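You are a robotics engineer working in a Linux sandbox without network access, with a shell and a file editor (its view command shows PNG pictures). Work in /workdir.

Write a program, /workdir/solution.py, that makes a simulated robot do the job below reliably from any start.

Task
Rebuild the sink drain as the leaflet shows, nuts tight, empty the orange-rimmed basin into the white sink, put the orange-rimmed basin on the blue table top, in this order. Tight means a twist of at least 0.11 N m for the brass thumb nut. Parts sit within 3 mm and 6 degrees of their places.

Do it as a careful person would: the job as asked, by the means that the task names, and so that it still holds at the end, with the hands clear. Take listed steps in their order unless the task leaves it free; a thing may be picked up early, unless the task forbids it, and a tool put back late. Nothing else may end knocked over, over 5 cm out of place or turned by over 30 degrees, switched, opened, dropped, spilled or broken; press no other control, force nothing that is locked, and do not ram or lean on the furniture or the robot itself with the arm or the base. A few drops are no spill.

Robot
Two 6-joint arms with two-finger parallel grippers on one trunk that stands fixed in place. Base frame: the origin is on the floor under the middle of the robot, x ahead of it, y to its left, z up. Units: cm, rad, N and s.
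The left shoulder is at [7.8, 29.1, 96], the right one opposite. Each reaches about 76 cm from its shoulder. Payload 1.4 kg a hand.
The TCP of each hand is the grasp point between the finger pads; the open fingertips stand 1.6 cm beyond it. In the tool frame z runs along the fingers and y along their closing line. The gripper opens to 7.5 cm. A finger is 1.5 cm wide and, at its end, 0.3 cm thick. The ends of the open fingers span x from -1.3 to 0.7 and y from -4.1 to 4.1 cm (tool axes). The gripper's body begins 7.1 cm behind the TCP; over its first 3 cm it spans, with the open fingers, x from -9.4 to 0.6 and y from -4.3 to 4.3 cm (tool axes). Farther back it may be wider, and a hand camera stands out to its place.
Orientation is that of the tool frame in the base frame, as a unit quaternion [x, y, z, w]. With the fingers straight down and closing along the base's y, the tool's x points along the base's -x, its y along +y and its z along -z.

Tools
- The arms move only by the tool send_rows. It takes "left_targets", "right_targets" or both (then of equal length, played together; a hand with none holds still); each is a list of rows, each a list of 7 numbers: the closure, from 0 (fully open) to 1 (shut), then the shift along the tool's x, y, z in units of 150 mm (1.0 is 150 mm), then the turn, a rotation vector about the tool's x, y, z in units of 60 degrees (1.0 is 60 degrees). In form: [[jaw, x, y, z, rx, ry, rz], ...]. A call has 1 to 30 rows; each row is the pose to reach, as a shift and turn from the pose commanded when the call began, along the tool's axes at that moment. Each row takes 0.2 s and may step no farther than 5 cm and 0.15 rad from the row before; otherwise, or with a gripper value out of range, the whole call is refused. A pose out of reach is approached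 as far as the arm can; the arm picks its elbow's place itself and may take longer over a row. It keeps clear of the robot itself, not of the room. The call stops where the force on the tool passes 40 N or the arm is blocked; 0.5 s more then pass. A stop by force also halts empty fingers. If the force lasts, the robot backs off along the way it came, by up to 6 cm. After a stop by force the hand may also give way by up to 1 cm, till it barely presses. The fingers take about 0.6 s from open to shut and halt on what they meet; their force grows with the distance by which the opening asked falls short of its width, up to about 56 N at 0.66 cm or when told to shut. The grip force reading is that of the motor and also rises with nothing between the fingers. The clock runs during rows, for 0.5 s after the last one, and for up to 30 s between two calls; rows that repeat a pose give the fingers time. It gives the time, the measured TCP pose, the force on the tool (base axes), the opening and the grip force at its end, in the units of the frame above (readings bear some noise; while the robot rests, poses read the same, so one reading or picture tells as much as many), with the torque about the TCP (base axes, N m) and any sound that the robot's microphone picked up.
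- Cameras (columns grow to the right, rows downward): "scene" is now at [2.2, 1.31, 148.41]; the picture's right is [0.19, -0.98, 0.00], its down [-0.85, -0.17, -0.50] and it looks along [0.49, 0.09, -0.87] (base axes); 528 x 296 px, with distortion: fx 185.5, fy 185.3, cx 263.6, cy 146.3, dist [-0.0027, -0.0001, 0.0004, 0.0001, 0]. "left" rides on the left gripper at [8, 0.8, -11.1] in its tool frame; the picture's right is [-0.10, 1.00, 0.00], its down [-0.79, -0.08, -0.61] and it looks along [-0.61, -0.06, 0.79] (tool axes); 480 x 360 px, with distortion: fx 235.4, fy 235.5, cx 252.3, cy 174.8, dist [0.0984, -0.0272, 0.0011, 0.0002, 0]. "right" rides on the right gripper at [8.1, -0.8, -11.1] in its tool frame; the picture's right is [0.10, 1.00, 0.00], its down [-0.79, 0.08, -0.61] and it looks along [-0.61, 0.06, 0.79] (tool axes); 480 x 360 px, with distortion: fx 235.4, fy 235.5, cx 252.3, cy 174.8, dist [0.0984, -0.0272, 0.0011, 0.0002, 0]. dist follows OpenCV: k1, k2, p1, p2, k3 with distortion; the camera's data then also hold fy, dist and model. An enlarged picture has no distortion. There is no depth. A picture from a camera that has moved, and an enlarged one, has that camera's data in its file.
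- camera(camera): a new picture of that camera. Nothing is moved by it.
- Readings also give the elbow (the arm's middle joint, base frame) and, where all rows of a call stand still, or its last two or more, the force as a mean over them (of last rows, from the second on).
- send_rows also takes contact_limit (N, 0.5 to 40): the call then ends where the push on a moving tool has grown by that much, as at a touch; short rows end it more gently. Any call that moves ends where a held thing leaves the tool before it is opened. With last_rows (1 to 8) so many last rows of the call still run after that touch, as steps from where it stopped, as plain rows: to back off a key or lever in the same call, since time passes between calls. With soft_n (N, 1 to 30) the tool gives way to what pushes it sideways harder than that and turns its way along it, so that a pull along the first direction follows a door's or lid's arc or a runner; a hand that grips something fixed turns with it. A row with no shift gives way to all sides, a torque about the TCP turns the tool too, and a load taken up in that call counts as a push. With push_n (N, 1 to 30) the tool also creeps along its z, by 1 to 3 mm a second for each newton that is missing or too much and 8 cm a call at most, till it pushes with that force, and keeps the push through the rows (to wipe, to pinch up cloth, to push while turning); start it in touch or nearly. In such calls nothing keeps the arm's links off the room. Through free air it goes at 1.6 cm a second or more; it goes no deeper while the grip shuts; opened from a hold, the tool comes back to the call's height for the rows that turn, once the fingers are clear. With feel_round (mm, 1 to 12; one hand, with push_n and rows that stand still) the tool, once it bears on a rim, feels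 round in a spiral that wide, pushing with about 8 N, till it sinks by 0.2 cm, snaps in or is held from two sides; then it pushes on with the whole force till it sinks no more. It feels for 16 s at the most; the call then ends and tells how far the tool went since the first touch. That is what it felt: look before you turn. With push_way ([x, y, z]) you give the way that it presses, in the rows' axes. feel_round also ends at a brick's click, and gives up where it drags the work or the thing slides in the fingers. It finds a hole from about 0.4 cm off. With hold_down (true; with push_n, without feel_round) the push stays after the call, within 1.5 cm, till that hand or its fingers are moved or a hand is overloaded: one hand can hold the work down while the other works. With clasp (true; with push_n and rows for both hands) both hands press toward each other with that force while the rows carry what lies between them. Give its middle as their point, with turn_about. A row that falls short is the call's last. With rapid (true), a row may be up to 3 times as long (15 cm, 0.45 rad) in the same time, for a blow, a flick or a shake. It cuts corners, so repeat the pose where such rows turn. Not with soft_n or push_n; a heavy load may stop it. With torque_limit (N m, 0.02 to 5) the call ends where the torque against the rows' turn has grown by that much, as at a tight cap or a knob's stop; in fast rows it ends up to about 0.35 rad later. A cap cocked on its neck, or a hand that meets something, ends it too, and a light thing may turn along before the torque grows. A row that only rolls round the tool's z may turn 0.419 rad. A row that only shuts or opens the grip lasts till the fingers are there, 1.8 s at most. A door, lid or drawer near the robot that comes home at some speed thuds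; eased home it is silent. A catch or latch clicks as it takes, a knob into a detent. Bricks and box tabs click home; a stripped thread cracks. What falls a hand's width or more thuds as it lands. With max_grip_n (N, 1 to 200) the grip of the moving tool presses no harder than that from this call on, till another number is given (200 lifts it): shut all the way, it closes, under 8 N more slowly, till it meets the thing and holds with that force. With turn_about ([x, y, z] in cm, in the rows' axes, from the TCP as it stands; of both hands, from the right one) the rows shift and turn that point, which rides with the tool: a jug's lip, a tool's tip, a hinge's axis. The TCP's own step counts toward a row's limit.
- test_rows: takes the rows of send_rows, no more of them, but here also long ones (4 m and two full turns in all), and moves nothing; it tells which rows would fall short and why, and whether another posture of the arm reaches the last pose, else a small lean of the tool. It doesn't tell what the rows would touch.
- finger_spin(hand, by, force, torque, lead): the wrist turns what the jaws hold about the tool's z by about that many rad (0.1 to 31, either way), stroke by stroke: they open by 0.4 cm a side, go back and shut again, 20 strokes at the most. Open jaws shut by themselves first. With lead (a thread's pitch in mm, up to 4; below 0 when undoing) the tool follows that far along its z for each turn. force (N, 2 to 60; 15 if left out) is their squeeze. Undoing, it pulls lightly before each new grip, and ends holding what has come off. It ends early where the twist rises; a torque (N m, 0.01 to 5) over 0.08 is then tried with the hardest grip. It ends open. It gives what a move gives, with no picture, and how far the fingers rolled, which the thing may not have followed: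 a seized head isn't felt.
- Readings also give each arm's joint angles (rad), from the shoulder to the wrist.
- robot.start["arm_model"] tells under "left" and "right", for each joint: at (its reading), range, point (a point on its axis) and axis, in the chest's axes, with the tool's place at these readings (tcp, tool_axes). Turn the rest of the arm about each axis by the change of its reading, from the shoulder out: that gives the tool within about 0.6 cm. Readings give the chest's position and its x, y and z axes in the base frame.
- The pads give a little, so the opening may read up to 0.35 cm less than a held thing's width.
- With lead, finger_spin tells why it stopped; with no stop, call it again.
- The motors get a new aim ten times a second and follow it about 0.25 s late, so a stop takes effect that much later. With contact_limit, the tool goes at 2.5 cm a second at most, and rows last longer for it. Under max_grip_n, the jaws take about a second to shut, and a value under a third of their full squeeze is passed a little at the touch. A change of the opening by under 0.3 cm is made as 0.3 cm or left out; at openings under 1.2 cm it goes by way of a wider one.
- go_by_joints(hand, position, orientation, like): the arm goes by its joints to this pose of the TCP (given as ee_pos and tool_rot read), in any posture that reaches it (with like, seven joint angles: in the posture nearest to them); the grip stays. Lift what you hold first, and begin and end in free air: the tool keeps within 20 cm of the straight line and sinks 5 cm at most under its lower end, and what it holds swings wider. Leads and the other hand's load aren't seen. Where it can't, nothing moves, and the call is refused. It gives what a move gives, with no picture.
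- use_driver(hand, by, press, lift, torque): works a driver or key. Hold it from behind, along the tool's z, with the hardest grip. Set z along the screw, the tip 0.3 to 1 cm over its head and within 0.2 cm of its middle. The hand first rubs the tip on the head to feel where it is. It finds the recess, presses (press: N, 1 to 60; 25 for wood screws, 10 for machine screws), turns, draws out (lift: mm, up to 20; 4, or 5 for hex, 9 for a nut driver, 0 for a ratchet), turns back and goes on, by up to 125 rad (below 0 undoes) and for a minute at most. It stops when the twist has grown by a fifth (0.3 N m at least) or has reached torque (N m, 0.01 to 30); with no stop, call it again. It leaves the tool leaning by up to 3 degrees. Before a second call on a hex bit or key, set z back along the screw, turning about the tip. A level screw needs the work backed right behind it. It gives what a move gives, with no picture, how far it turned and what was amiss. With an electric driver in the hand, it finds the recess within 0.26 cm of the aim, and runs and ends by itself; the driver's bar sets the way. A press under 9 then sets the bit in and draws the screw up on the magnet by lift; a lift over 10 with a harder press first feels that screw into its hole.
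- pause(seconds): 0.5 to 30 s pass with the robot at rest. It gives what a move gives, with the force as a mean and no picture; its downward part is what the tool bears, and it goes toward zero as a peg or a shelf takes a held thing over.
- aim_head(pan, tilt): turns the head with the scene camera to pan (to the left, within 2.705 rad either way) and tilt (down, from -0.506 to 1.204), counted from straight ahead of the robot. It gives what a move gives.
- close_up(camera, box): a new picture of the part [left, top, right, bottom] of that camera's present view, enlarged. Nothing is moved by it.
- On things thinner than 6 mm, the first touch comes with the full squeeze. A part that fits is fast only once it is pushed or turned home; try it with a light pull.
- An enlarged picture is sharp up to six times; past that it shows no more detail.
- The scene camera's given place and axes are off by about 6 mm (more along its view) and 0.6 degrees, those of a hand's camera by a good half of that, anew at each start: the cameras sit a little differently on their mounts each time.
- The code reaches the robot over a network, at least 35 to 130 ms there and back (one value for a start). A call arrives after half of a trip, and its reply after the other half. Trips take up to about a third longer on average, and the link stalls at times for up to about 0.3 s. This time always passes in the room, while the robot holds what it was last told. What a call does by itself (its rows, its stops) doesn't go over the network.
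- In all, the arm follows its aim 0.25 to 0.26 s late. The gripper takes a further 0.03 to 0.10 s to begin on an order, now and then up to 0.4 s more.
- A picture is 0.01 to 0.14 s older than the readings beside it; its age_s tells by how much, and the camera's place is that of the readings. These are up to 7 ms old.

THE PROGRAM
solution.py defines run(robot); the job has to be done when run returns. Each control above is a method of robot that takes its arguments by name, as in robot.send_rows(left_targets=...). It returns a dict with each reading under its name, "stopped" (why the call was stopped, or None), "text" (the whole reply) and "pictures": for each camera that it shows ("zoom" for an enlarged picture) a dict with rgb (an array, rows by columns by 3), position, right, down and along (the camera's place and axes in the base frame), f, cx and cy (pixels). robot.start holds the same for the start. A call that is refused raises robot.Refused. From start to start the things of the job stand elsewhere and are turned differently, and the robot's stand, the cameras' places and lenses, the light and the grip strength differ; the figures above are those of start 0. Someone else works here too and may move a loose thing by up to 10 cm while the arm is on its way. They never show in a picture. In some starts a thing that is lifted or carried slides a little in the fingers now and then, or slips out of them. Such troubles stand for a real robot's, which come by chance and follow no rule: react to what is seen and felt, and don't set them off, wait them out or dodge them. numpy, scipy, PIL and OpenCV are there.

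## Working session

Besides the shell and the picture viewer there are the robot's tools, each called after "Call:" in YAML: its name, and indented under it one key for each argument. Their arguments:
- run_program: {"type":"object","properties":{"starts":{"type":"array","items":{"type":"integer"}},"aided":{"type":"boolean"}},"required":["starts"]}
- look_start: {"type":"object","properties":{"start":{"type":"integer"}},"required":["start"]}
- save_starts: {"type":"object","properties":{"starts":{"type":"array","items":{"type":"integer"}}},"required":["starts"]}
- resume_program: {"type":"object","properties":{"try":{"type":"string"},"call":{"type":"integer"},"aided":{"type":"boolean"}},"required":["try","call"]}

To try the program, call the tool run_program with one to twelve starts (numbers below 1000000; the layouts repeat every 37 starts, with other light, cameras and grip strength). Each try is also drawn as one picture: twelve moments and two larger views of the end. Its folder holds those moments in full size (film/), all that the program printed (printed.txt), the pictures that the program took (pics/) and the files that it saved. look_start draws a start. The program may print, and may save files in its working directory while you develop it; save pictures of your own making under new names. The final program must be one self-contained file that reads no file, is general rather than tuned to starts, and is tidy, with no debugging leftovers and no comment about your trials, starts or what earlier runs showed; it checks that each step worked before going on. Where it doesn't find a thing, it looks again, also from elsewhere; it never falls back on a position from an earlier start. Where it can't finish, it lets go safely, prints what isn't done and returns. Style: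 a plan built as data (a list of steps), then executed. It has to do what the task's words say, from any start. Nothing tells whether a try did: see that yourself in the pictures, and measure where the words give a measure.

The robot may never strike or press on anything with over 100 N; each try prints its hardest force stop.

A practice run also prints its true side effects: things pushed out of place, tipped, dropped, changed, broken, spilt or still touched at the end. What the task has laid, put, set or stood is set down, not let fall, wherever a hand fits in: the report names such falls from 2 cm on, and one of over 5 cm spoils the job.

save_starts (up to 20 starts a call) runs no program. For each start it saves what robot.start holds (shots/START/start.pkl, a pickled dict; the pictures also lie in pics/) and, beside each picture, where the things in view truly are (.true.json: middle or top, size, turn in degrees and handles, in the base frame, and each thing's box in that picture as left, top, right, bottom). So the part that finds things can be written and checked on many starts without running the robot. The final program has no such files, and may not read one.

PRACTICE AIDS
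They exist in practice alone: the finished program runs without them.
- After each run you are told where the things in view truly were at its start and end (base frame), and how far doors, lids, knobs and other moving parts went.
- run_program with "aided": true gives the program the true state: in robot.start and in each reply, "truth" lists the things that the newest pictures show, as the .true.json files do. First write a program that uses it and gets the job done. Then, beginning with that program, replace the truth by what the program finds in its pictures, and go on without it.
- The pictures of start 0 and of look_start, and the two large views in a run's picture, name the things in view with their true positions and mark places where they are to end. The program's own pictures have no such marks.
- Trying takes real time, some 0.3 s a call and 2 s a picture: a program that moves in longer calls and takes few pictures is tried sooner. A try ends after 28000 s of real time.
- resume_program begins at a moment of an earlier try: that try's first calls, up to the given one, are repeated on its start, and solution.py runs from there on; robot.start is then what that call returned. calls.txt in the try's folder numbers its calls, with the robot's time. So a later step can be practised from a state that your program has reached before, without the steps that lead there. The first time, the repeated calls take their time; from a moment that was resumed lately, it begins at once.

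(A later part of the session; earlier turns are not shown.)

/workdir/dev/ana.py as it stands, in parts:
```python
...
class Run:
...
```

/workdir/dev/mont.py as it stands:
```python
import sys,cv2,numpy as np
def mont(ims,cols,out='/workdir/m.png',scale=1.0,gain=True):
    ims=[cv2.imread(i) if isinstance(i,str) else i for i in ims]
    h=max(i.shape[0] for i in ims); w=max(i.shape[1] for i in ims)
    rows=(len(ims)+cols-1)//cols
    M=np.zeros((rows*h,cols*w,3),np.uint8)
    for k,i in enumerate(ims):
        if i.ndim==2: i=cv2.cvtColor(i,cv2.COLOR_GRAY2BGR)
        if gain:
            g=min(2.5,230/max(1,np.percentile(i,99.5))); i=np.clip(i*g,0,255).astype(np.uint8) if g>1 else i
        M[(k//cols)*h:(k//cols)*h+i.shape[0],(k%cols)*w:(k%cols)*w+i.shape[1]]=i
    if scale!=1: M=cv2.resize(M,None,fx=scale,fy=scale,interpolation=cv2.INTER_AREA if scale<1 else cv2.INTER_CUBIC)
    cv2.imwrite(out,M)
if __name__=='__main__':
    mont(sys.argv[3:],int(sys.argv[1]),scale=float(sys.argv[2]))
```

View /workdir/m.png

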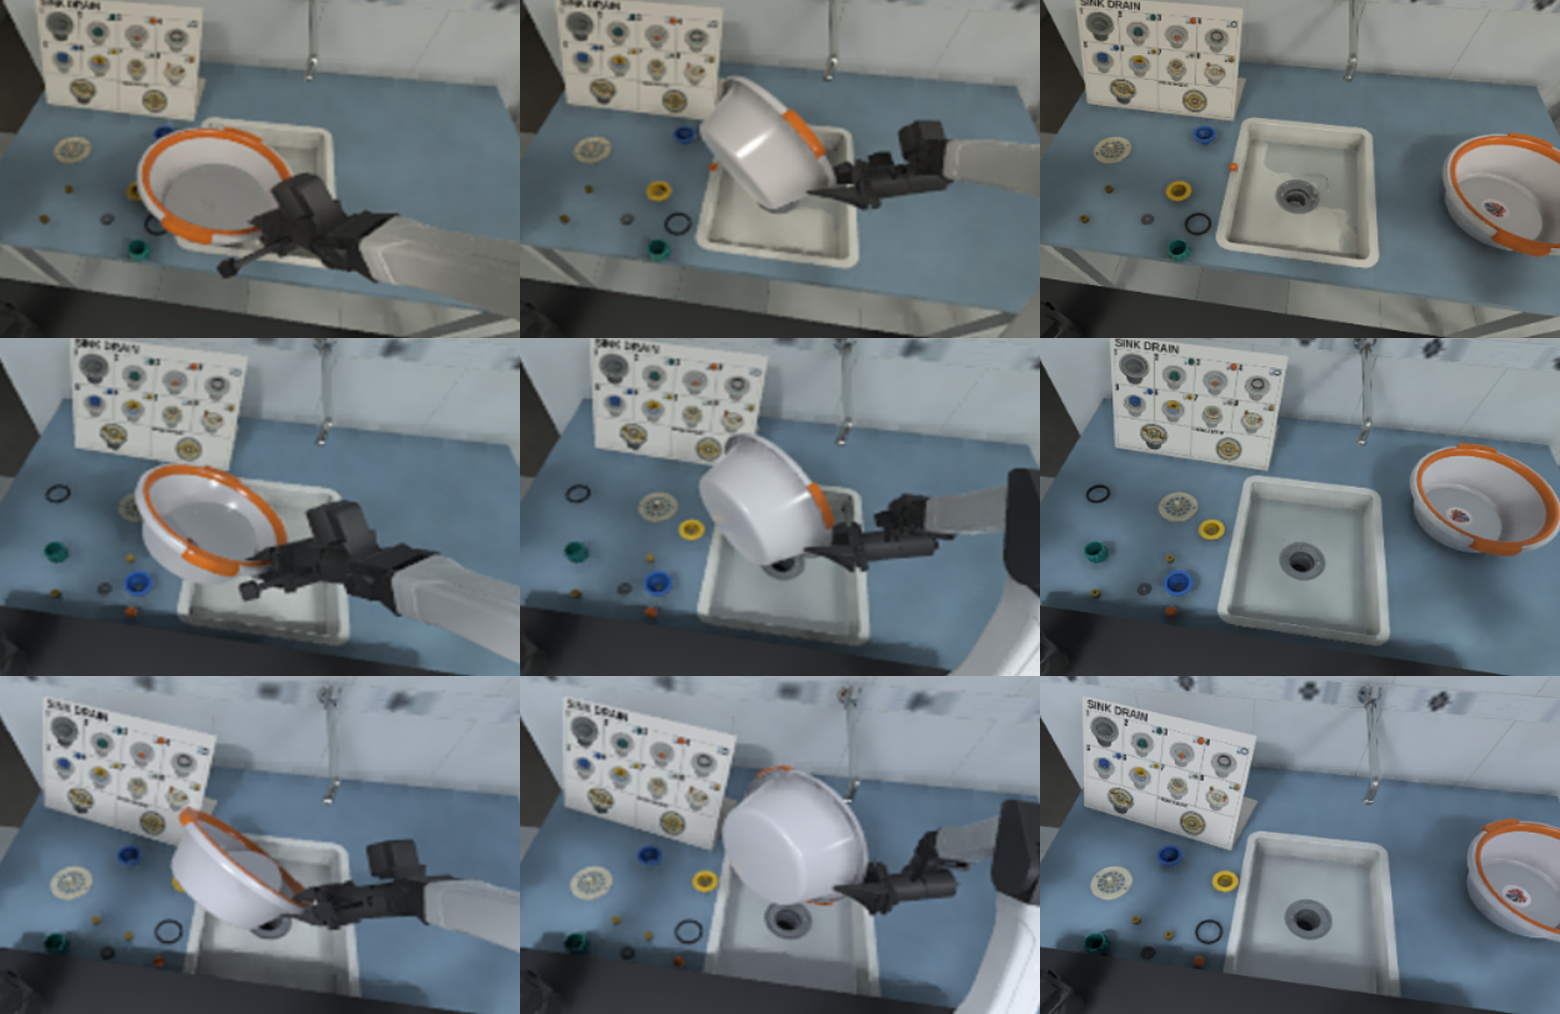

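```bash
cd /workdir; grep -v "fit#" runs/029_start12/lines.txt | sed -n '/empty the basin/,$p' | sed 's/\[\s*/[/g; s/  */ /g' | cut -c1-250 | awk 'NR<8 || NR>28'; cd dev; python3 - <<'E'
from ana import *
R=Run('29.2'); print(R.calls[70][2].keys()); print(R.calls[70][2]['truth']); print(R.calls[70][2]['text'])
E
```

```text
[24 44s p12] ===== empty the basin into the sink
[24 44s p12] > grip_basin 
[28 52s p14] < basin_in p14 = [50.29 -35.46 75.32] basin[50.9 -34.2 79.8] y-34.0 t0
[28 52s p14] < find_basin = [50.29 -35.46 74. ] basin[50.9 -34.2 79.8] y-34.0 t0
[31 58s p15] < basin_in p15 = [50.94 -36.39 74. ] basin[50.9 -34.2 79.8] y-34.0 t0
[31 58s p15] < plan_pour R [50.94 -36.39 74. ] -0.58 = (1.66 (1 -120 -52 -52) (5 5)) basin[50.9 -34.2 79.8] y-34.0 t0
[33 64s p15] creep r tip [49.39 -19.96 87.46] miss [0.13 -0.17 0.18] F [1. 1. 0.] gap 4.99 basin[50.9 -34.2 79.8] y-34.0 t0
[54 91s p17] bear True miss [1.39 -1.09 1.13] 0.103 sag [-0. 0. -0.01 -0.03 -0.06 0.04] F [1. 4. 1.] gap 1.98 held [48.16 -1.93 76.27] ax[4. 0.1] basin[48.1 -0.7 79.7] y18.0 t12
[55 92s p17] bear True miss [0.83 -0.38 1.93] 0.095 sag [0. -0.01 -0.01 -0.03 -0. 0.01] F [1. -1. -0.] gap 1.86 held [47.85 1.59 74.99] ax[4.9 -2.4] basin[46.5 2.8 76. ] y22.0 t20
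[56 94s p17] bear True miss [0.96 0. 1.67] 0.076 sag [0. -0.02 -0.02 -0.04 0.05 -0.03] F [2. -3. 0.] gap 1.86 held [47.65 5.56 75.45] ax[4.2 -1.1] basin[46.3 6.7 76.2] y29.0 t20
[57 95s p17] bear True miss [0.45 1.86 1.47] 0.079 sag [0.01 -0.02 -0.03 -0.09 0.06 -0.05] F [-3. -8. -0.] gap 1.86 held [48.18 7.25 76.21] ax[2.7 3.3] basin[46.8 8.3 76.9] y34.0 t20
[58 96s p17] bear True miss [-0.47 4.21 1.15] 0.177 sag [0.03 -0.03 -0.05 -0.15 -0. -0.07] F [-1. -10. 0.] gap 1.86 held [49.32 7.99 77.32] ax[0.1 9.1] basin[48. 8.6 78.2] y35.0 t21
[59 98s p17] bear True miss [-0.69 1.39 -0.92] 0.076 sag [0.03 -0.02 -0.04 -0.18 -0.06 -0.05] F [-0. -7. -0.] gap 1.75 held [49.88 16.92 79.49] ax[-2.4 3.1] basin[46.6 10.4 81.3] y19.0 t34
[60 100s p17] >> send_rows stopped in row 6 (right hand): the arm was blocked; the commanded pose is now the measured one
[60 100s p17] bear False miss [-0.85 1.68 2.05] 0.093 sag [0. 0. 0. 0. 0. 0.] F [-2. -1. -1.] gap 1.75 held [48.61 17.69 78.1 ] ax[6. -4.9] basin[43.9 9.1 80.1] y13.0 t39
[61 102s p17] bear True miss [-0.68 1.47 1.57] 0.062 sag [0.01 -0.01 -0.01 -0.02 -0.02 -0.01] F [1. -2. -0.] gap 1.73 held [48.2 18.37 78.36] ax[7.3 -6.6] basin[43.7 9.5 80.1] y14.0 t39
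[62 103s p17] bear True miss [0.25 1.6 1.78] 0.078 sag [0.02 -0.02 -0.03 -0.06 -0.03 -0.01] F [1. -2. -4.] gap 1.73 held [46.17 19.31 79.84] ax[15.1 -14. ] basin[42.1 10. 80.6] y24.0 t44
[63 105s p17] bear True miss [-0.28 1.6 2.19] 0.094 sag [0.03 -0.03 -0.03 -0.1 -0.05 -0.02] F [2. -2. -5.] gap 1.73 held [46.45 19.4 80.74] ax[19.1 -21. ] basin[41.9 10. 80.6] y29.0 t47
[64 105s p18] < sight_rim R P[46.45 19.4 80.74] t0.52 0.80 0.06 = P[46.71 19.55 81.47] t0.52 basin[41.9 10. 80.6] y29.0 t47
[65 107s p18] >> send_rows stopped in row 4 (right hand): the arm was blocked; the commanded pose is now the measured one
[65 107s p18] bear False miss [0.18 3.54 4.38] 0.213 sag [0. 0. 0. 0. 0. 0.] F [-2. -2. -0.] gap 1.70 held [45.65 16.05 78.94] ax[23.8 -23.2] basin[40. 7. 78.5] y31.0 t55
[66 110s p18] >> send_rows stopped in row 9 (right hand): the arm was blocked; the commanded pose is now the measured one
[66 110s p18] bear False miss [-0.14 3.78 4.39] 0.199 sag [0. 0. 0. 0. 0. 0.] F [1. -0. -2.] gap 1.68 held [46.01 16.01 79.01] ax[23.7 -24.1] basin[40.2 6.9 78.5] y32.0 t56
[66 110s p18] TROUBLE the arm was stopped with the basin basin[40.2 6.9 78.5] y32.0 t56
[66 110s p18] FAILED empty the basin into the sink the arm was stopped with the basin
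[67 110s p19] < sight_rim R P[46.01 16.01 79.01] t0.63 0.80 0.06 = P[46.63 15.86 79.49] t0.59 basin[40.2 6.9 78.5] y32.0 t56
[68 111s p19] bear True miss [0.01 -0.96 0.05] 0.052 sag [0. -0.01 -0. 0.03 0.03 0. ] F [3. 4. -4.] gap 1.68 held [46.89 12.9 79.39] ax[19.8 -24.1] basin[39.1 4.8 78.5] y26.0 t56
[69 113s p19] bear True miss [0.8 -2.2 -0.54] 0.100 sag [-0.01 -0.01 -0. 0.08 0.09 0.01] F [-2. 2. -3.] gap 1.68 held [46.56 10.15 79.88] ax[17.5 -24.2] basin[38. 2.9 79.4] y20.0 t56
[70 114s p19] bear True miss [0.08 -3.67 -2.48] 0.157 sag [-0.03 -0. 0.02 0.14 0.14 0.01] F [-1. 6. -0.] gap 1.68 held [48.16 7.68 81.86] ax[12.8 -27.2] basin[39.2 3.1 80.5] y20.0 t54
[71 116s p19] >> send_rows stopped in row 4 (right hand): the arm was blocked; the commanded pose is now the measured one
[71 116s p19] bear False miss [0.14 -6.2 -4.4 ] 0.286 sag [0. 0. 0. 0. 0. 0.] F [0. -1. -3.] gap 1.68 held [48.66 7.22 83.36] ax[10.3 -32.2] basin[39.6 4.6 80.9] y22.0 t57
[72 118s p19] bear True miss [-0.16 -5.66 -3.84] 0.252 sag [-0.03 0.02 0.03 0.06 0.06 -0.03] F [-1. 7. 3.] gap 1.66 held [49.15 6.14 82.95] ax[9.2 -30.7] basin[40. 4.3 80.6] y21.0 t55
[72 118s p19] TROUBLE send_rows was refused: row 1 steps farther than a row can; nothing moved basin[40. 4.3 80.6] y21.0 t55
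dict_keys(['stopped', 'text', 'clock', 'left_ee_pos', 'left_tool_rot', 'left_force', 'left_wrist_torque', 'left_finger_gap', 'left_grasp_force', 'left_joint angles', 'left_elbow', 'right_ee_pos', 'right_tool_rot', 'right_force', 'right_wrist_torque', 'right_finger_gap', 'right_grasp_force', 'right_joint angles', 'right_elbow', "right joints allow a turn about the tool's z of", 'chest position', 'chest axes', 'head pan, tilt', 'truth'])
[{'name': 'teal trap cup', 'centre': [28.4, 18.5, 76.0], 'size': [4.4, 4.4, 4.0], 'yaw': 51.0, 'tilt': 0, 'foot_top_z': [74.0, 78.0]}, {'name': 'orange float ball', 'centre': [53.4, 11.5, 75.5], 'size': [2.2, 2.2, 2.2], 'yaw': -47.0, 'tilt': 0, 'foot_top_z': [74.4, 76.6]}, {'name': 'black seal ring', 'centre': [36.3, 16.5, 74.4], 'size': [5.6, 5.6, 0.8], 'yaw': 88.0, 'tilt': 0, 'foot_top_z': [74.0, 74.8]}, {'name': 'blue dip funnel', 'centre': [62.3, 20.3, 75.7], 'size': [5.6, 5.6, 3.4], 'yaw': 109.0, 'tilt': 0, 'foot_top_z': [74.0, 77.4]}, {'name': 'yellow hair sieve', 'centre': [44.2, 22.7, 74.7], 'size': [5.6, 5.6, 1.5], 'yaw': -106.0, 'tilt': 0, 'foot_top_z': [74.0, 75.5]}, {'name': 'cream drain grate', 'centre': [55.5, 43.1, 75.1], 'size': [9.4, 9.4, 2.2], 'yaw': 123.0, 'tilt': 0, 'foot_top_z': [74.0, 76.2]}, {'name': 'brass thumb nut', 'centre': [33.5, 41.5, 74.7], 'size': [1.7, 1.7, 1.4], 'yaw': 119.0, 'tilt': 0, 'foot_top_z': [74.0, 75.4]}, {'name': 'brass thumb nut', 'centre': [42.6, 39.2, 74.7], 'size': [1.7, 1.7, 1.4], 'yaw': 68.0, 'tilt': 0, 'foot_top_z': [74.0, 75.4]}, {'name': 'orange-rimmed basin', 'centre': [46.7, 0.6, 93.1], 'size': [32.0, 30.7, 11.6], 'yaw': 29.0, 'tilt': 80, 'foot_top_z': [70.7, 115.5], 'handles': [[42.8, -7.3, 106.9], [57.8, 1.2, 81.1]]}, {'name': 'blue table top', 'top': [62.9, -5.0, 74.0], 'size': [128.0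, 70.0], 'yaw': -90.0}, {'name': 'grey ball rest', 'centre': [35.9, 28.0, 74.2], 'size': [2.8, 2.8, 0.5], 'yaw': -90.0, 'tilt': 0, 'foot_top_z': [74.0, 74.5]}]
clock: 110.8
left_ee_pos: [15.77, 51.88, 98.04]
left_tool_rot: [-0.543, 0.84, 0.0, -0.001]
left_force: [0.3, 0.3, 0.2]
left_wrist_torque: [-0.06, -0.01, 0.01]
left_finger_gap: 7.5
left_grasp_force: 0.0
left_joint angles: [-1.148, 0.045, 0.0, 1.778, 1.319, 1.573, -0.002]
left_elbow: [7.29, 32.91, 122.42]
right_ee_pos: [39.44, -10.01, 94.15]
right_tool_rot: [0.525, 0.677, 0.388, -0.339]
right_force: [-0.3, 0.6, -2.6]
right_wrist_torque: [-0.3, 0.23, -0.01]
right_finger_gap: 1.95
right_grasp_force: 53.0
right_joint angles: [0.096, 0.471, 0.0, 1.929, 0.675, 0.489, 1.454]
right_elbow: [19.9, -28.7, 119.49]
right joints allow a turn about the tool's z of: [0.524, -3.665]
chest position: [-0.03, 0.0, 96.01]
chest axes: [[1.0, 0.0, 0.0], [0.0, 1.0, 0.0], [0.0, 0.0, 1.0]]
head pan, tilt: [0.148, 0.998]
```

```bash
cd /workdir; for k in 9 11; do grep -v "fit#" runs/029_start$k/lines.txt | sed -n '/empty the basin/,$p' | sed 's/\[\s*/[/g; s/  */ /g; s/sag \[[^]]*\]//; s/bear True//' | cut -c1-200 | grep -v creep | awk 'NR<12 || /t[3-9][0-9]$/ || /<|>/' ; done; cd dev; python3 ana.py 29.2 "15:23" 4 0.8
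```

```text
[23 40s p12] ===== empty the basin into the sink
[23 40s p12] > grip_basin 
[26 47s p14] < basin_in p14 = [43.51 -50.16 73.94] basin[43.7 -50.5 79.8] y29.0 t0
[26 47s p14] < find_basin = [43.51 -50.16 74. ] basin[43.7 -50.5 79.8] y29.0 t0
[29 51s p15] < basin_in p15 = [43.31 -50.93 73.98] basin[43.7 -50.5 79.8] y29.0 t0
[29 51s p15] < plan_pour R [43.31 -50.93 73.98] 0.50 = (2.86 (-1 -90 -45 -45) (5 0)) basin[43.7 -50.5 79.8] y29.0 t0
[32 57s p16] < sight_rim R P[43.31 -50.93 73.98] t0.00 0.50 0.01 = P[43.35 -50.45 73.75] t0.02 basin[43.7 -50.5 79.8] y29.0 t0
[37 65s p16] set_gap r 0.00 -> 1.97 57N basin[43.5 -50.7 80. ] y28.0 t1
[37 65s p16] < grip_basin = ((-1 -90 -45 -45) (5 0)) basin[43.5 -50.7 80. ] y28.0 t1
[38 66s p16]  miss [-0.14 0.09 0.08] 0.007  F [1. 2. -1.] gap 1.97 held [43.45 -50.6 74.34] ax[0.2 0.3] basin[43.2 -50.5 79.8] y28.0 t0
[39 67s p16]  miss [0.34 -0.21 0.43] 0.019  F [0. 0. -3.] gap 1.97 held [42.86 -50.18 74.49] ax[1. -0.4] basin[42.6 -50.1 79.9] y28.0 t1
[45 72s p17] < sight_rim R P[42.08 -49.75 76.31] t0.05 0.80 0.06 = P[40.23 -47.45 75.69] t0.05 basin[41.6 -50. 81.5] y28.0 t3
[59 94s p17]  miss [-0.83 0.18 -0.1 ] 0.042  F [-2. -0. -7.] gap 1.97 held [30.61 2.21 83.58] ax[19.3 -21. ] basin[35.3 0.2 87.2] y83.0 t32
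[60 94s p18] < sight_rim R P[30.61 2.21 83.58] t0.52 0.80 0.06 = P[29.2 1.55 84.22] t0.53 basin[35.3 0.2 87.2] y83.0 t32
[61 96s p18]  miss [-0.72 0.07 0.06] 0.038  F [-1. -2. -5.] gap 1.97 held [30.26 2.51 84.64] ax[24.5 -25.9] basin[36.8 0.8 86.9] y81.0 t40
[62 97s p18]  miss [-0.4 0.2 0.05] 0.026  F [-2. -1. -4.] gap 1.97 held [29.86 2.34 85.44] ax[28.1 -28.8] basin[36.7 0.6 87. ] y79.0 t46
[63 98s p18]  miss [-0.67 0.19 0.08] 0.037  F [-0. 1. -6.] gap 1.97 held [30.43 2.17 86.14] ax[30.1 -31.8] basin[37.4 0.3 87.2] y76.0 t51
[64 100s p18]  miss [-0.61 0. 0.05] 0.026  F [-0. -0. -5.] gap 1.97 held [30.52 2.04 86.76] ax[33.2 -33.8] basin[37.6 0.1 87.2] y73.0 t57
[65 100s p19] < sight_rim R P[30.52 2.04 86.76] t0.97 0.80 0.06 = P[30.34 1.98 87. ] t0.98 basin[37.6 0.1 87.2] y73.0 t57
[66 101s p19]  miss [-0.71 -0.12 -0.27] 0.038  F [-2. 1. -5.] gap 1.97 held [31. 1.77 87.95] ax[35.1 -36.3] basin[38.4 -0.1 87.6] y70.0 t63
[67 102s p19]  miss [-0.59 -0.21 -0.49] 0.048  F [-1. 1. -4.] gap 1.97 held [31.41 1.29 89.94] ax[36.9 -38.2] basin[38.8 -0.5 89. ] y66.0 t69
[68 103s p19]  miss [-0.77 -0.08 -0.81] 0.061  F [1. -0. -3.] gap 1.96 held [32.26 0.46 91.83] ax[38.1 -39.6] basin[39.6 -1.2 90.3] y61.0 t75
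[69 104s p19]  miss [-0.28 -0.04 -0.29] 0.030  F [-2. 2. -1.] gap 1.96 held [32.55 -0.38 92.54] ax[39.6 -40.2] basin[39.9 -1.9 90.2] y55.0 t81
[70 104s p20] < sight_rim R P[32.55 -0.38 92.54] t1.40 0.80 0.06 = P[32.6 -0.42 92.58] t1.39 basin[39.9 -1.9 90.2] y55.0 t81
[71 106s p20]  miss [-0.04 -0.12 -0.21] 0.019  F [-1. 0. -2.] gap 1.96 held [33.15 -1.18 93.54] ax[40.4 -40.4] basin[40.3 -2.5 90.5] y49.0 t87
[72 107s p20]  miss [-0.22 -0.05 0.01] 0.014  F [-0. 0. -2.] gap 1.96 held [34.42 -2.22 94.3 ] ax[40.1 -40.9] basin[41.3 -3.4 90.7] y43.0 t92
[73 108s p20]  miss [-0.35 -0.03 -0.15] 0.012  F [-3. 2. -1.] gap 1.96 held [35.54 -3.32 95.48] ax[40.1 -40.2] basin[42.2 -4.1 91.2] y37.0 t99
[75 113s p20]  miss [0.11 0.22 0.14] 0.013  F [2. 0. -1.] gap 1.96 held [32.67 -1.11 92.59] ax[40.3 -40.3] basin[39.9 -2.6 89.7] y50.0 t85
[76 115s p20]  miss [0.18 -0.17 0.06] 0.010  F [0. -0. -2.] gap 1.96 held [30.71 1.14 89.36] ax[38.1 -38. ] basin[38.2 -0.8 88. ] y63.0 t71
[77 116s p20]  miss [0.48 0.13 0.02] 0.028  F [1. -0. -2.] gap 1.96 held [28.99 2.08 86.88] ax[34.6 -33.3] basin[36.5 0.2 87. ] y73.0 t58
[78 117s p20]  miss [0.5 0.02 0.1 ] 0.019  F [1. 0. -3.] gap 1.96 held [28.5 2.71 85.1 ] ax[27.9 -27.1] basin[35.7 1.1 86.8] y80.0 t44
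[79 119s p20]  miss [0.51 0.15 0.03] 0.027  F [-0. 0. -2.] gap 1.96 held [28.56 2.35 82.97] ax[20.1 -18.6] basin[35.2 1.3 86. ] y86.0 t30
[82 122s p21] < sight_rim R P[31.63 0.12 77.96] t0.01 0.80 0.06 = P[31.5 0.19 77.94] t0.01 basin[36.5 0.7 83.2] y90.0 t3
[94 139s p22] < sight_rim R P[43.37 -50.29 77.74] t0.00 0.80 0.06 = P[43.1 -50.24 77.74] t0.00 basin[46.1 -54.4 83.3] y28.0 t3
[101 147s p22] > release_basin 
[102 148s p22] set_gap r 5.00 -> 5.05 0N basin[46.8 -55. 79.8] y28.0 t0
[103 151s p22] < release_basin = None basin[46.8 -55. 79.8] y28.0 t0
[106 155s p24] < basin_in p24 = [46.59 -54.57 73.95] basin[46.8 -55. 79.8] y28.0 t0
[106 155s p24] < find_basin = [46.59 -54.57 74. ] basin[46.8 -55. 79.8] y28.0 t0
[23 41s p12] ===== empty the basin into the sink
[23 41s p12] > grip_basin 
[26 47s p14] < basin_in p14 = [52.24 -42.55 74.83] basin[52.9 -44.6 79.8] y176.0 t0
[26 47s p14] < find_basin = [52.24 -42.55 74. ] basin[52.9 -44.6 79.8] y176.0 t0
[29 52s p15] < basin_in p15 = [53.14 -43.19 74.15] basin[52.9 -44.6 79.8] y176.0 t0
[29 52s p15] < plan_pour R [53.14 -43.19 74.15] -0.09 = (-2.39 (-1 -90 -45 -45) (5 5)) basin[52.9 -44.6 79.8] y176.0 t0
[32 57s p16] < sight_rim R P[53.14 -43.19 74.15] t0.00 0.50 0.01 = P[52.67 -43.01 74.06] t0.02 basin[52.9 -44.6 79.8] y176.0 t0
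[37 64s p16] set_gap r 0.00 -> 1.99 58N basin[52.7 -44.5 79.9] y177.0 t1
[37 64s p16] < grip_basin = ((-1 -90 -45 -45) (5 5)) basin[52.7 -44.5 79.9] y177.0 t1
[38 66s p16]  miss [-0.26 -0.08 0.26] 0.006  F [3. 0. 0.] gap 1.99 held [52.98 -42.92 74.56] ax[-0.1 -0.3] basin[52.6 -44.5 79.8] y177.0 t0
[39 67s p16]  miss [0.17 0.04 0.68] 0.008  F [2. -1. -4.] gap 1.98 held [52.45 -43.06 74.72] ax[0.4 -0.1] basin[52.1 -44.6 79.9] y177.0 t1
[45 72s p17] < sight_rim R P[52.58 -43.35 77.83] t0.02 0.80 0.06 = P[52.21 -42.35 77.22] t0.04 basin[52. -45.2 82.8] y177.0 t1
[59 94s p17]  miss [-0.65 0.17 -0.21] 0.035  F [-1. -1. -6.] gap 1.98 held [35.83 8.95 83.77] ax[19.6 -21.1] basin[37.7 3.7 87.6] y-178.0 t30
[60 94s p18] < sight_rim R P[35.83 8.95 83.77] t0.53 0.80 0.06 = P[35.68 9.46 84.14] t0.53 basin[37.7 3.7 87.6] y-178.0 t30
[61 96s p18]  miss [-0.53 0.25 0.21] 0.040  F [-2. -0. -6.] gap 1.98 held [35.64 8.94 84.48] ax[24.7 -26. ] basin[38.1 2.8 87.2] y-175.0 t39
[62 97s p18]  miss [-0.45 0.1 0.02] 0.026  F [-0. -1. -6.] gap 1.98 held [35.44 9.17 85.6 ] ax[27.9 -29.1] basin[38.3 2.8 87.7] y-172.0 t45
[63 98s p18]  miss [-0.59 0.15 0. ] 0.032  F [0. 1. -7.] gap 1.98 held [35.87 8.91 86.33] ax[30.3 -32.1] basin[38.8 2.4 88. ] y-169.0 t51
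[64 100s p18]  miss [-0.72 0.11 -0.04] 0.031  F [-1. 0. -6.] gap 1.98 held [36.23 8.65 86.97] ax[32.8 -34.2] basin[39.4 2. 88.1] y-165.0 t57
[65 100s p19] < sight_rim R P[36.23 8.65 86.97] t0.97 0.80 0.06 = P[35.38 10. 87.83] t0.89 basin[39.4 2. 88.1] y-165.0 t57
[66 102s p19]  miss [-1.19 -0.14 -0.46] 0.069  F [-1. 1. -4.] gap 1.98 held [36.98 8.53 88.32] ax[34.1 -36.3] basin[41.2 0.7 87.4] y-157.0 t66
[67 103s p19]  miss [-0.78 -0.1 -0.72] 0.065  F [-0. 0. -2.] gap 1.97 held [36.84 7.95 90.54] ax[36.9 -38. ] basin[41.1 0.3 88.7] y-151.0 t73
[68 104s p19]  miss [-0.44 -0.11 -0.6 ] 0.047  F [-1. 1. -3.] gap 1.96 held [37.28 7.23 91.73] ax[38.4 -39.3] basin[41.4 -0.3 89.1] y-146.0 t79
[69 105s p19]  miss [-0.54 -0.11 -0.33] 0.027  F [1. -0. -2.] gap 1.95 held [38.27 6.42 92.67] ax[39.5 -40.3] basin[42.1 -1. 89.3] y-140.0 t85
[70 105s p20] < sight_rim R P[38.27 6.42 92.67] t1.40 0.80 0.06 = P[37.62 5.5 93.06] t1.40 basin[42.1 -1. 89.3] y-140.0 t85
[71 107s p20]  miss [-0.09 0.01 -0.15] 0.008  F [-1. 1. -3.] gap 1.95 held [38.68 5.45 93.46] ax[40.3 -40.5] basin[42.9 -0.8 89.1] y-134.0 t91
[72 108s p20]  miss [-0.16 0.02 -0.09] 0.009  F [-1. 1. -1.] gap 1.95 held [39.7 4.46 94.45] ax[40.4 -40.6] basin[43.6 -1.4 89.4] y-129.0 t96
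[75 114s p20]  miss [0.22 0.14 0.22] 0.013  F [1. -0. -2.] gap 1.95 held [38.08 5.7 92.59] ax[40.1 -40.5] basin[42.5 -0.8 88.3] y-136.0 t89
[76 116s p20]  miss [0.31 -0.11 0.11] 0.016  F [0. -0. -3.] gap 1.95 held [35.9 7.86 89.3 ] ax[38.5 -37.7] basin[40.9 0.9 86.8] y-150.0 t75
[77 117s p20]  miss [0.4 0.03 -0.06] 0.013  F [1. -1. -4.] gap 1.95 held [34.66 8.93 86.89] ax[33.9 -33.5] basin[39.8 1.8 86.2] y-162.0 t61
[78 118s p20]  miss [0.39 0.14 -0.02] 0.016  F [0. 1. -2.] gap 1.95 held [34.01 9.36 85.17] ax[27.7 -26.9] basin[39. 2.3 86.3] y-170.0 t47
[79 120s p20]  miss [0.52 -0.04 0.14] 0.026  F [-0. -0. -2.] gap 1.95 held [33.95 9.3 82.8 ] ax[20.3 -18.6] basin[38.6 2.7 85.7] y-175.0 t34
[82 123s p21] < sight_rim R P[36.9 6.92 78.13] t0.01 0.80 0.06 = P[36.11 5.92 78.58] t0.04 basin[39.7 2. 83.9] y-180.0 t5
[94 140s p22] < sight_rim R P[52.6 -43.23 77.94] t0.01 0.80 0.06 = P[51.61 -44.57 77.87] t0.02 basin[55.8 -46.9 83.5] y177.0 t4
[101 149s p22] > release_basin 
[102 150s p22] set_gap r 5.00 -> 5.05 0N basin[57.2 -45.5 79.8] y177.0 t0
[103 152s p22] < release_basin = None basin[57.2 -45.5 79.8] y177.0 t0
[106 156s p24] < basin_in p24 = [56.49 -43.51 74.82] basin[57.2 -45.5 79.8] y177.0 t0
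[106 156s p24] < find_basin = [56.49 -43.51 74. ] basin[57.2 -45.5 79.8] y177.0 t0
```

View /workdir/m.png

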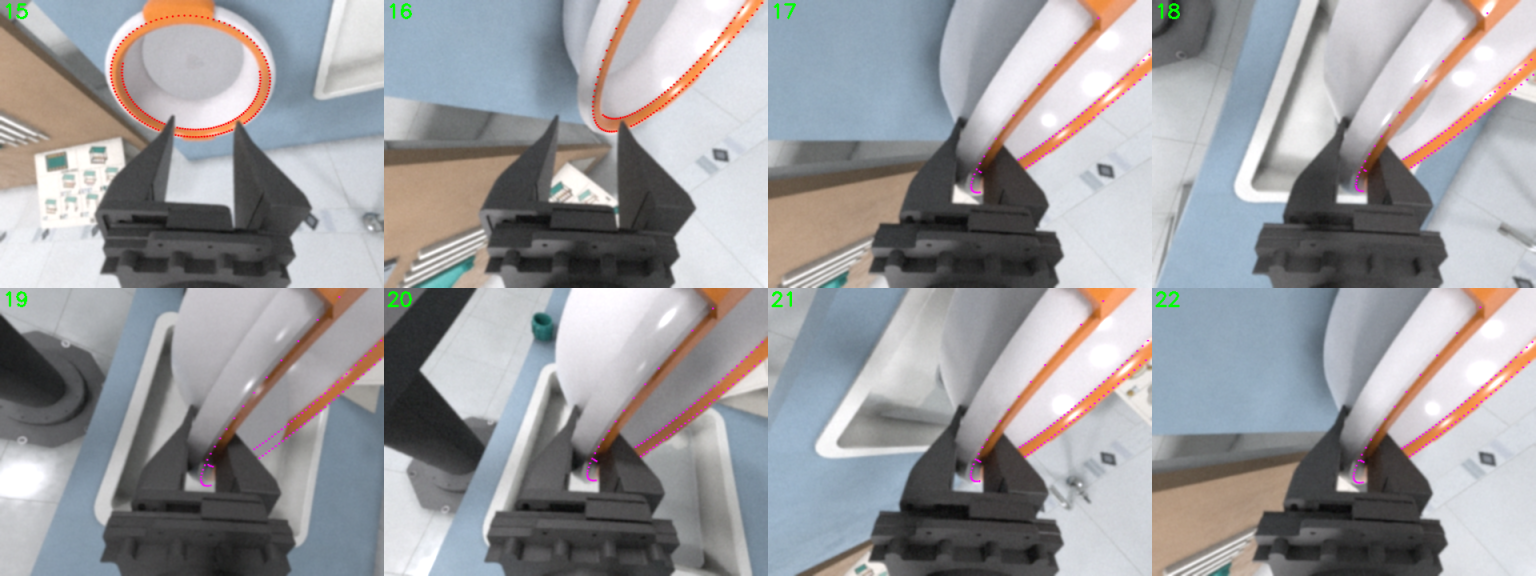

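```bash
cd /workdir; grep -v "fit#" runs/029_start12/lines.txt | sed -n '/empty the basin/,$p' | sed 's/\[\s*/[/g; s/  */ /g' | cut -c1-250 | awk 'NR>=8 && NR<=29'; cd dev; python3 ana.py 29.12 "16:20" 4 0.8; cp ../m.png ../m1.png;  python3 - <<'E'
import cv2,glob,numpy as np
f=sorted(glob.glob('/workdir/runs/029_start12/film/*.png')); print(f)
row=[cv2.imread(x) for x in f[6:10]]; h,w=row[0].shape[:2]
a=np.hstack([cv2.resize(r[int(h*.1):int(h*.85),int(w*.3):int(w*.95)],(384,270),interpolation=cv2.INTER_CUBIC) for r in row]); b=cv2.imread('/workdir/m1.png')
cv2.imwrite('/workdir/m.png',np.vstack([a,b[:,:a.shape[1]]]))
E
```

```text
[34 64s p16] < sight_rim R P[50.94 -36.39 74. ] t0.00 0.50 0.01 = P[50.91 -36.03 74.32] t0.01 basin[50.9 -34.2 79.8] y-34.0 t0
[35 65s p16] creep r tip [49.54 -20.61 86.61] miss [0.02 -0.07 0.15] F [0. 1. 1.] gap 4.99 basin[50.9 -34.2 79.8] y-34.0 t0
[36 66s p16] creep r tip [49.64 -21.98 85.15] miss [0.02 0.09 0.02] F [1. 2. 0.] gap 4.99 basin[50.9 -34.2 79.8] y-34.0 t0
[37 68s p16] creep r tip [49.8 -23.11 83.71] miss [-0.02 0.02 -0.13] F [-0. 0. -0.] gap 4.99 basin[50.9 -34.2 79.8] y-34.0 t0
[38 70s p16] creep r tip [50.02 -24.3 82.3 ] miss [-0.14 0. -0.32] F [-0. 0. 1.] gap 4.99 basin[50.9 -34.2 79.8] y-34.0 t0
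[39 71s p16] set_gap r 0.00 -> 1.96 59N basin[50.8 -34.3 79.8] y-35.0 t0
[39 71s p16] < grip_basin = ((1 -120 -52 -52) (5 5)) basin[50.8 -34.3 79.8] y-35.0 t0
[40 72s p16] bear True miss [0.02 0.04 0.56] 0.019 sag [0. -0.01 -0. 0.01 0. 0.01] F [-0. 0. -2.] gap 1.96 held [50.91 -36.11 74.52] ax[0.8 0.4] basin[50.7 -34.2 79.8] y-35.0 t0
[41 73s p16] bear True miss [0.23 -0.08 0.88] 0.014 sag [-0. -0.02 -0.01 0.02 0.01 0.01] F [1. -0. -3.] gap 1.96 held [50.63 -35.91 74.77] ax[0.7 -0.2] basin[50.4 -34.1 80. ] y-35.0 t1
[42 74s p16] bear True miss [0.26 -0.21 0.7 ] 0.029 sag [0. -0.03 -0.02 0.02 0.03 -0. ] F [0. 0. -4.] gap 1.93 held [50.4 -35.61 75.4 ] ax[0.7 -1.4] basin[50.1 -33.8 80.3] y-36.0 t3
[43 76s p16] bear True miss [0.29 -0.49 0.85] 0.049 sag [0. -0.03 -0.02 0.03 0.06 -0.02] F [-0. -0. -4.] gap 1.93 held [50.37 -35.12 75.69] ax[0.7 -2.6] basin[50.1 -33.4 80.6] y-36.0 t5
[44 77s p16] bear True miss [0.12 -0.82 0.87] 0.053 sag [0. -0.04 -0.02 0.03 0.1 -0.04] F [-0. -0. -6.] gap 1.93 held [50.62 -34.73 76.2 ] ax[0.5 -3. ] basin[50.3 -33.1 81. ] y-36.0 t5
[45 78s p16] bear True miss [0.12 -0.58 0.54] 0.047 sag [0. -0.04 -0.02 0.03 0.14 -0.04] F [-1. -1. -6.] gap 1.93 held [50.71 -35.02 77.21] ax[0.8 -2.5] basin[50.4 -33.2 81.9] y-35.0 t5
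[46 79s p16] bear True miss [-0.06 -0.22 -0.07] 0.010 sag [0. -0.04 -0.02 0.03 0.15 -0.04] F [-0. 0. -6.] gap 1.93 held [51. -35.71 78.27] ax[-0. -0.6] basin[50.6 -33.8 83. ] y-36.0 t3
[47 79s p17] < sight_rim R P[51. -35.71 78.27] t0.01 0.80 0.06 = P[49.56 -35.59 77.6 ] t0.07 basin[50.6 -33.8 83. ] y-36.0 t3
[48 81s p17] bear True miss [-0.38 0.83 -2.24] 0.083 sag [-0. -0.02 -0. 0.01 0.09 -0.03] F [-0. 2. 0.] gap 1.79 held [51.42 -32.88 81.55] ax[-2.4 4.1] basin[52. -29.5 81.6] y-27.0 t12
[49 83s p17] bear True miss [-0.22 1.91 -1.46] 0.114 sag [0.01 -0.01 -0.01 -0.01 0.03 -0.01] F [0. -1. 0.] gap 1.82 held [50.93 -29.68 81.25] ax[-1.7 6.3] basin[51.4 -26.5 81.3] y-21.0 t10
[50 84s p17] bear True miss [-0.32 1.46 -1.41] 0.101 sag [0.01 -0.01 -0. -0.04 -0.03 0. ] F [0. -1. -1.] gap 1.82 held [50.85 -24.54 81.01] ax[-2. 5.4] basin[51.2 -21.4 81.3] y-13.0 t10
[51 86s p17] bear True miss [-0.41 1.35 -1.33] 0.092 sag [0.01 -0. -0.01 -0.05 -0.09 0.02] F [-1. -1. 1.] gap 1.84 held [50.89 -19.71 80.76] ax[-2.8 4.4] basin[51.1 -16.6 81.3] y-5.0 t10
[52 88s p17] bear True miss [-0.81 -0.22 -1.15] 0.074 sag [0.01 0.01 -0. -0.03 -0.12 0. ] F [-1. -2. 2.] gap 1.89 held [51.02 -12.77 79.48] ax[-3.3 -1.8] basin[51. -10.5 81.3] y0.0 t9
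[53 89s p17] bear True miss [-0.09 -0.29 -0.14] 0.017 sag [0.01 0.01 -0. -0.02 -0.12 0.01] F [0. -2. 1.] gap 1.96 held [50.14 -7.96 78.34] ax[-0.4 -0.1] basin[50.4 -6.1 81.1] y9.0 t6
[54 91s p17] bear True miss [1.39 -1.09 1.13] 0.103 sag [-0. 0. -0.01 -0.03 -0.06 0.04] F [1. 4. 1.] gap 1.98 held [48.16 -1.93 76.27] ax[4. 0.1] basin[48.1 -0.7 79.7] y18.0 t12
['/workdir/runs/029_start12/film/00_0s.png', '/workdir/runs/029_start12/film/01_10s.png', '/workdir/runs/029_start12/film/02_17s.png', '/workdir/runs/029_start12/film/03_30s.png', '/workdir/runs/029_start12/film/04_43s.png', '/workdir/runs/029_start12/film/05_53s.png', '/workdir/runs/029_start12/film/06_58s.png', '/workdir/runs/029_start12/film/07_70s.png', '/workdir/runs/029_start12/film/08_81s.png', '/workdir/runs/029_start12/film/09_94s.png', '/workdir/runs/029_start12/film/10_107s.png', '/workdir/runs/029_start12/film/11_118s.png']
```

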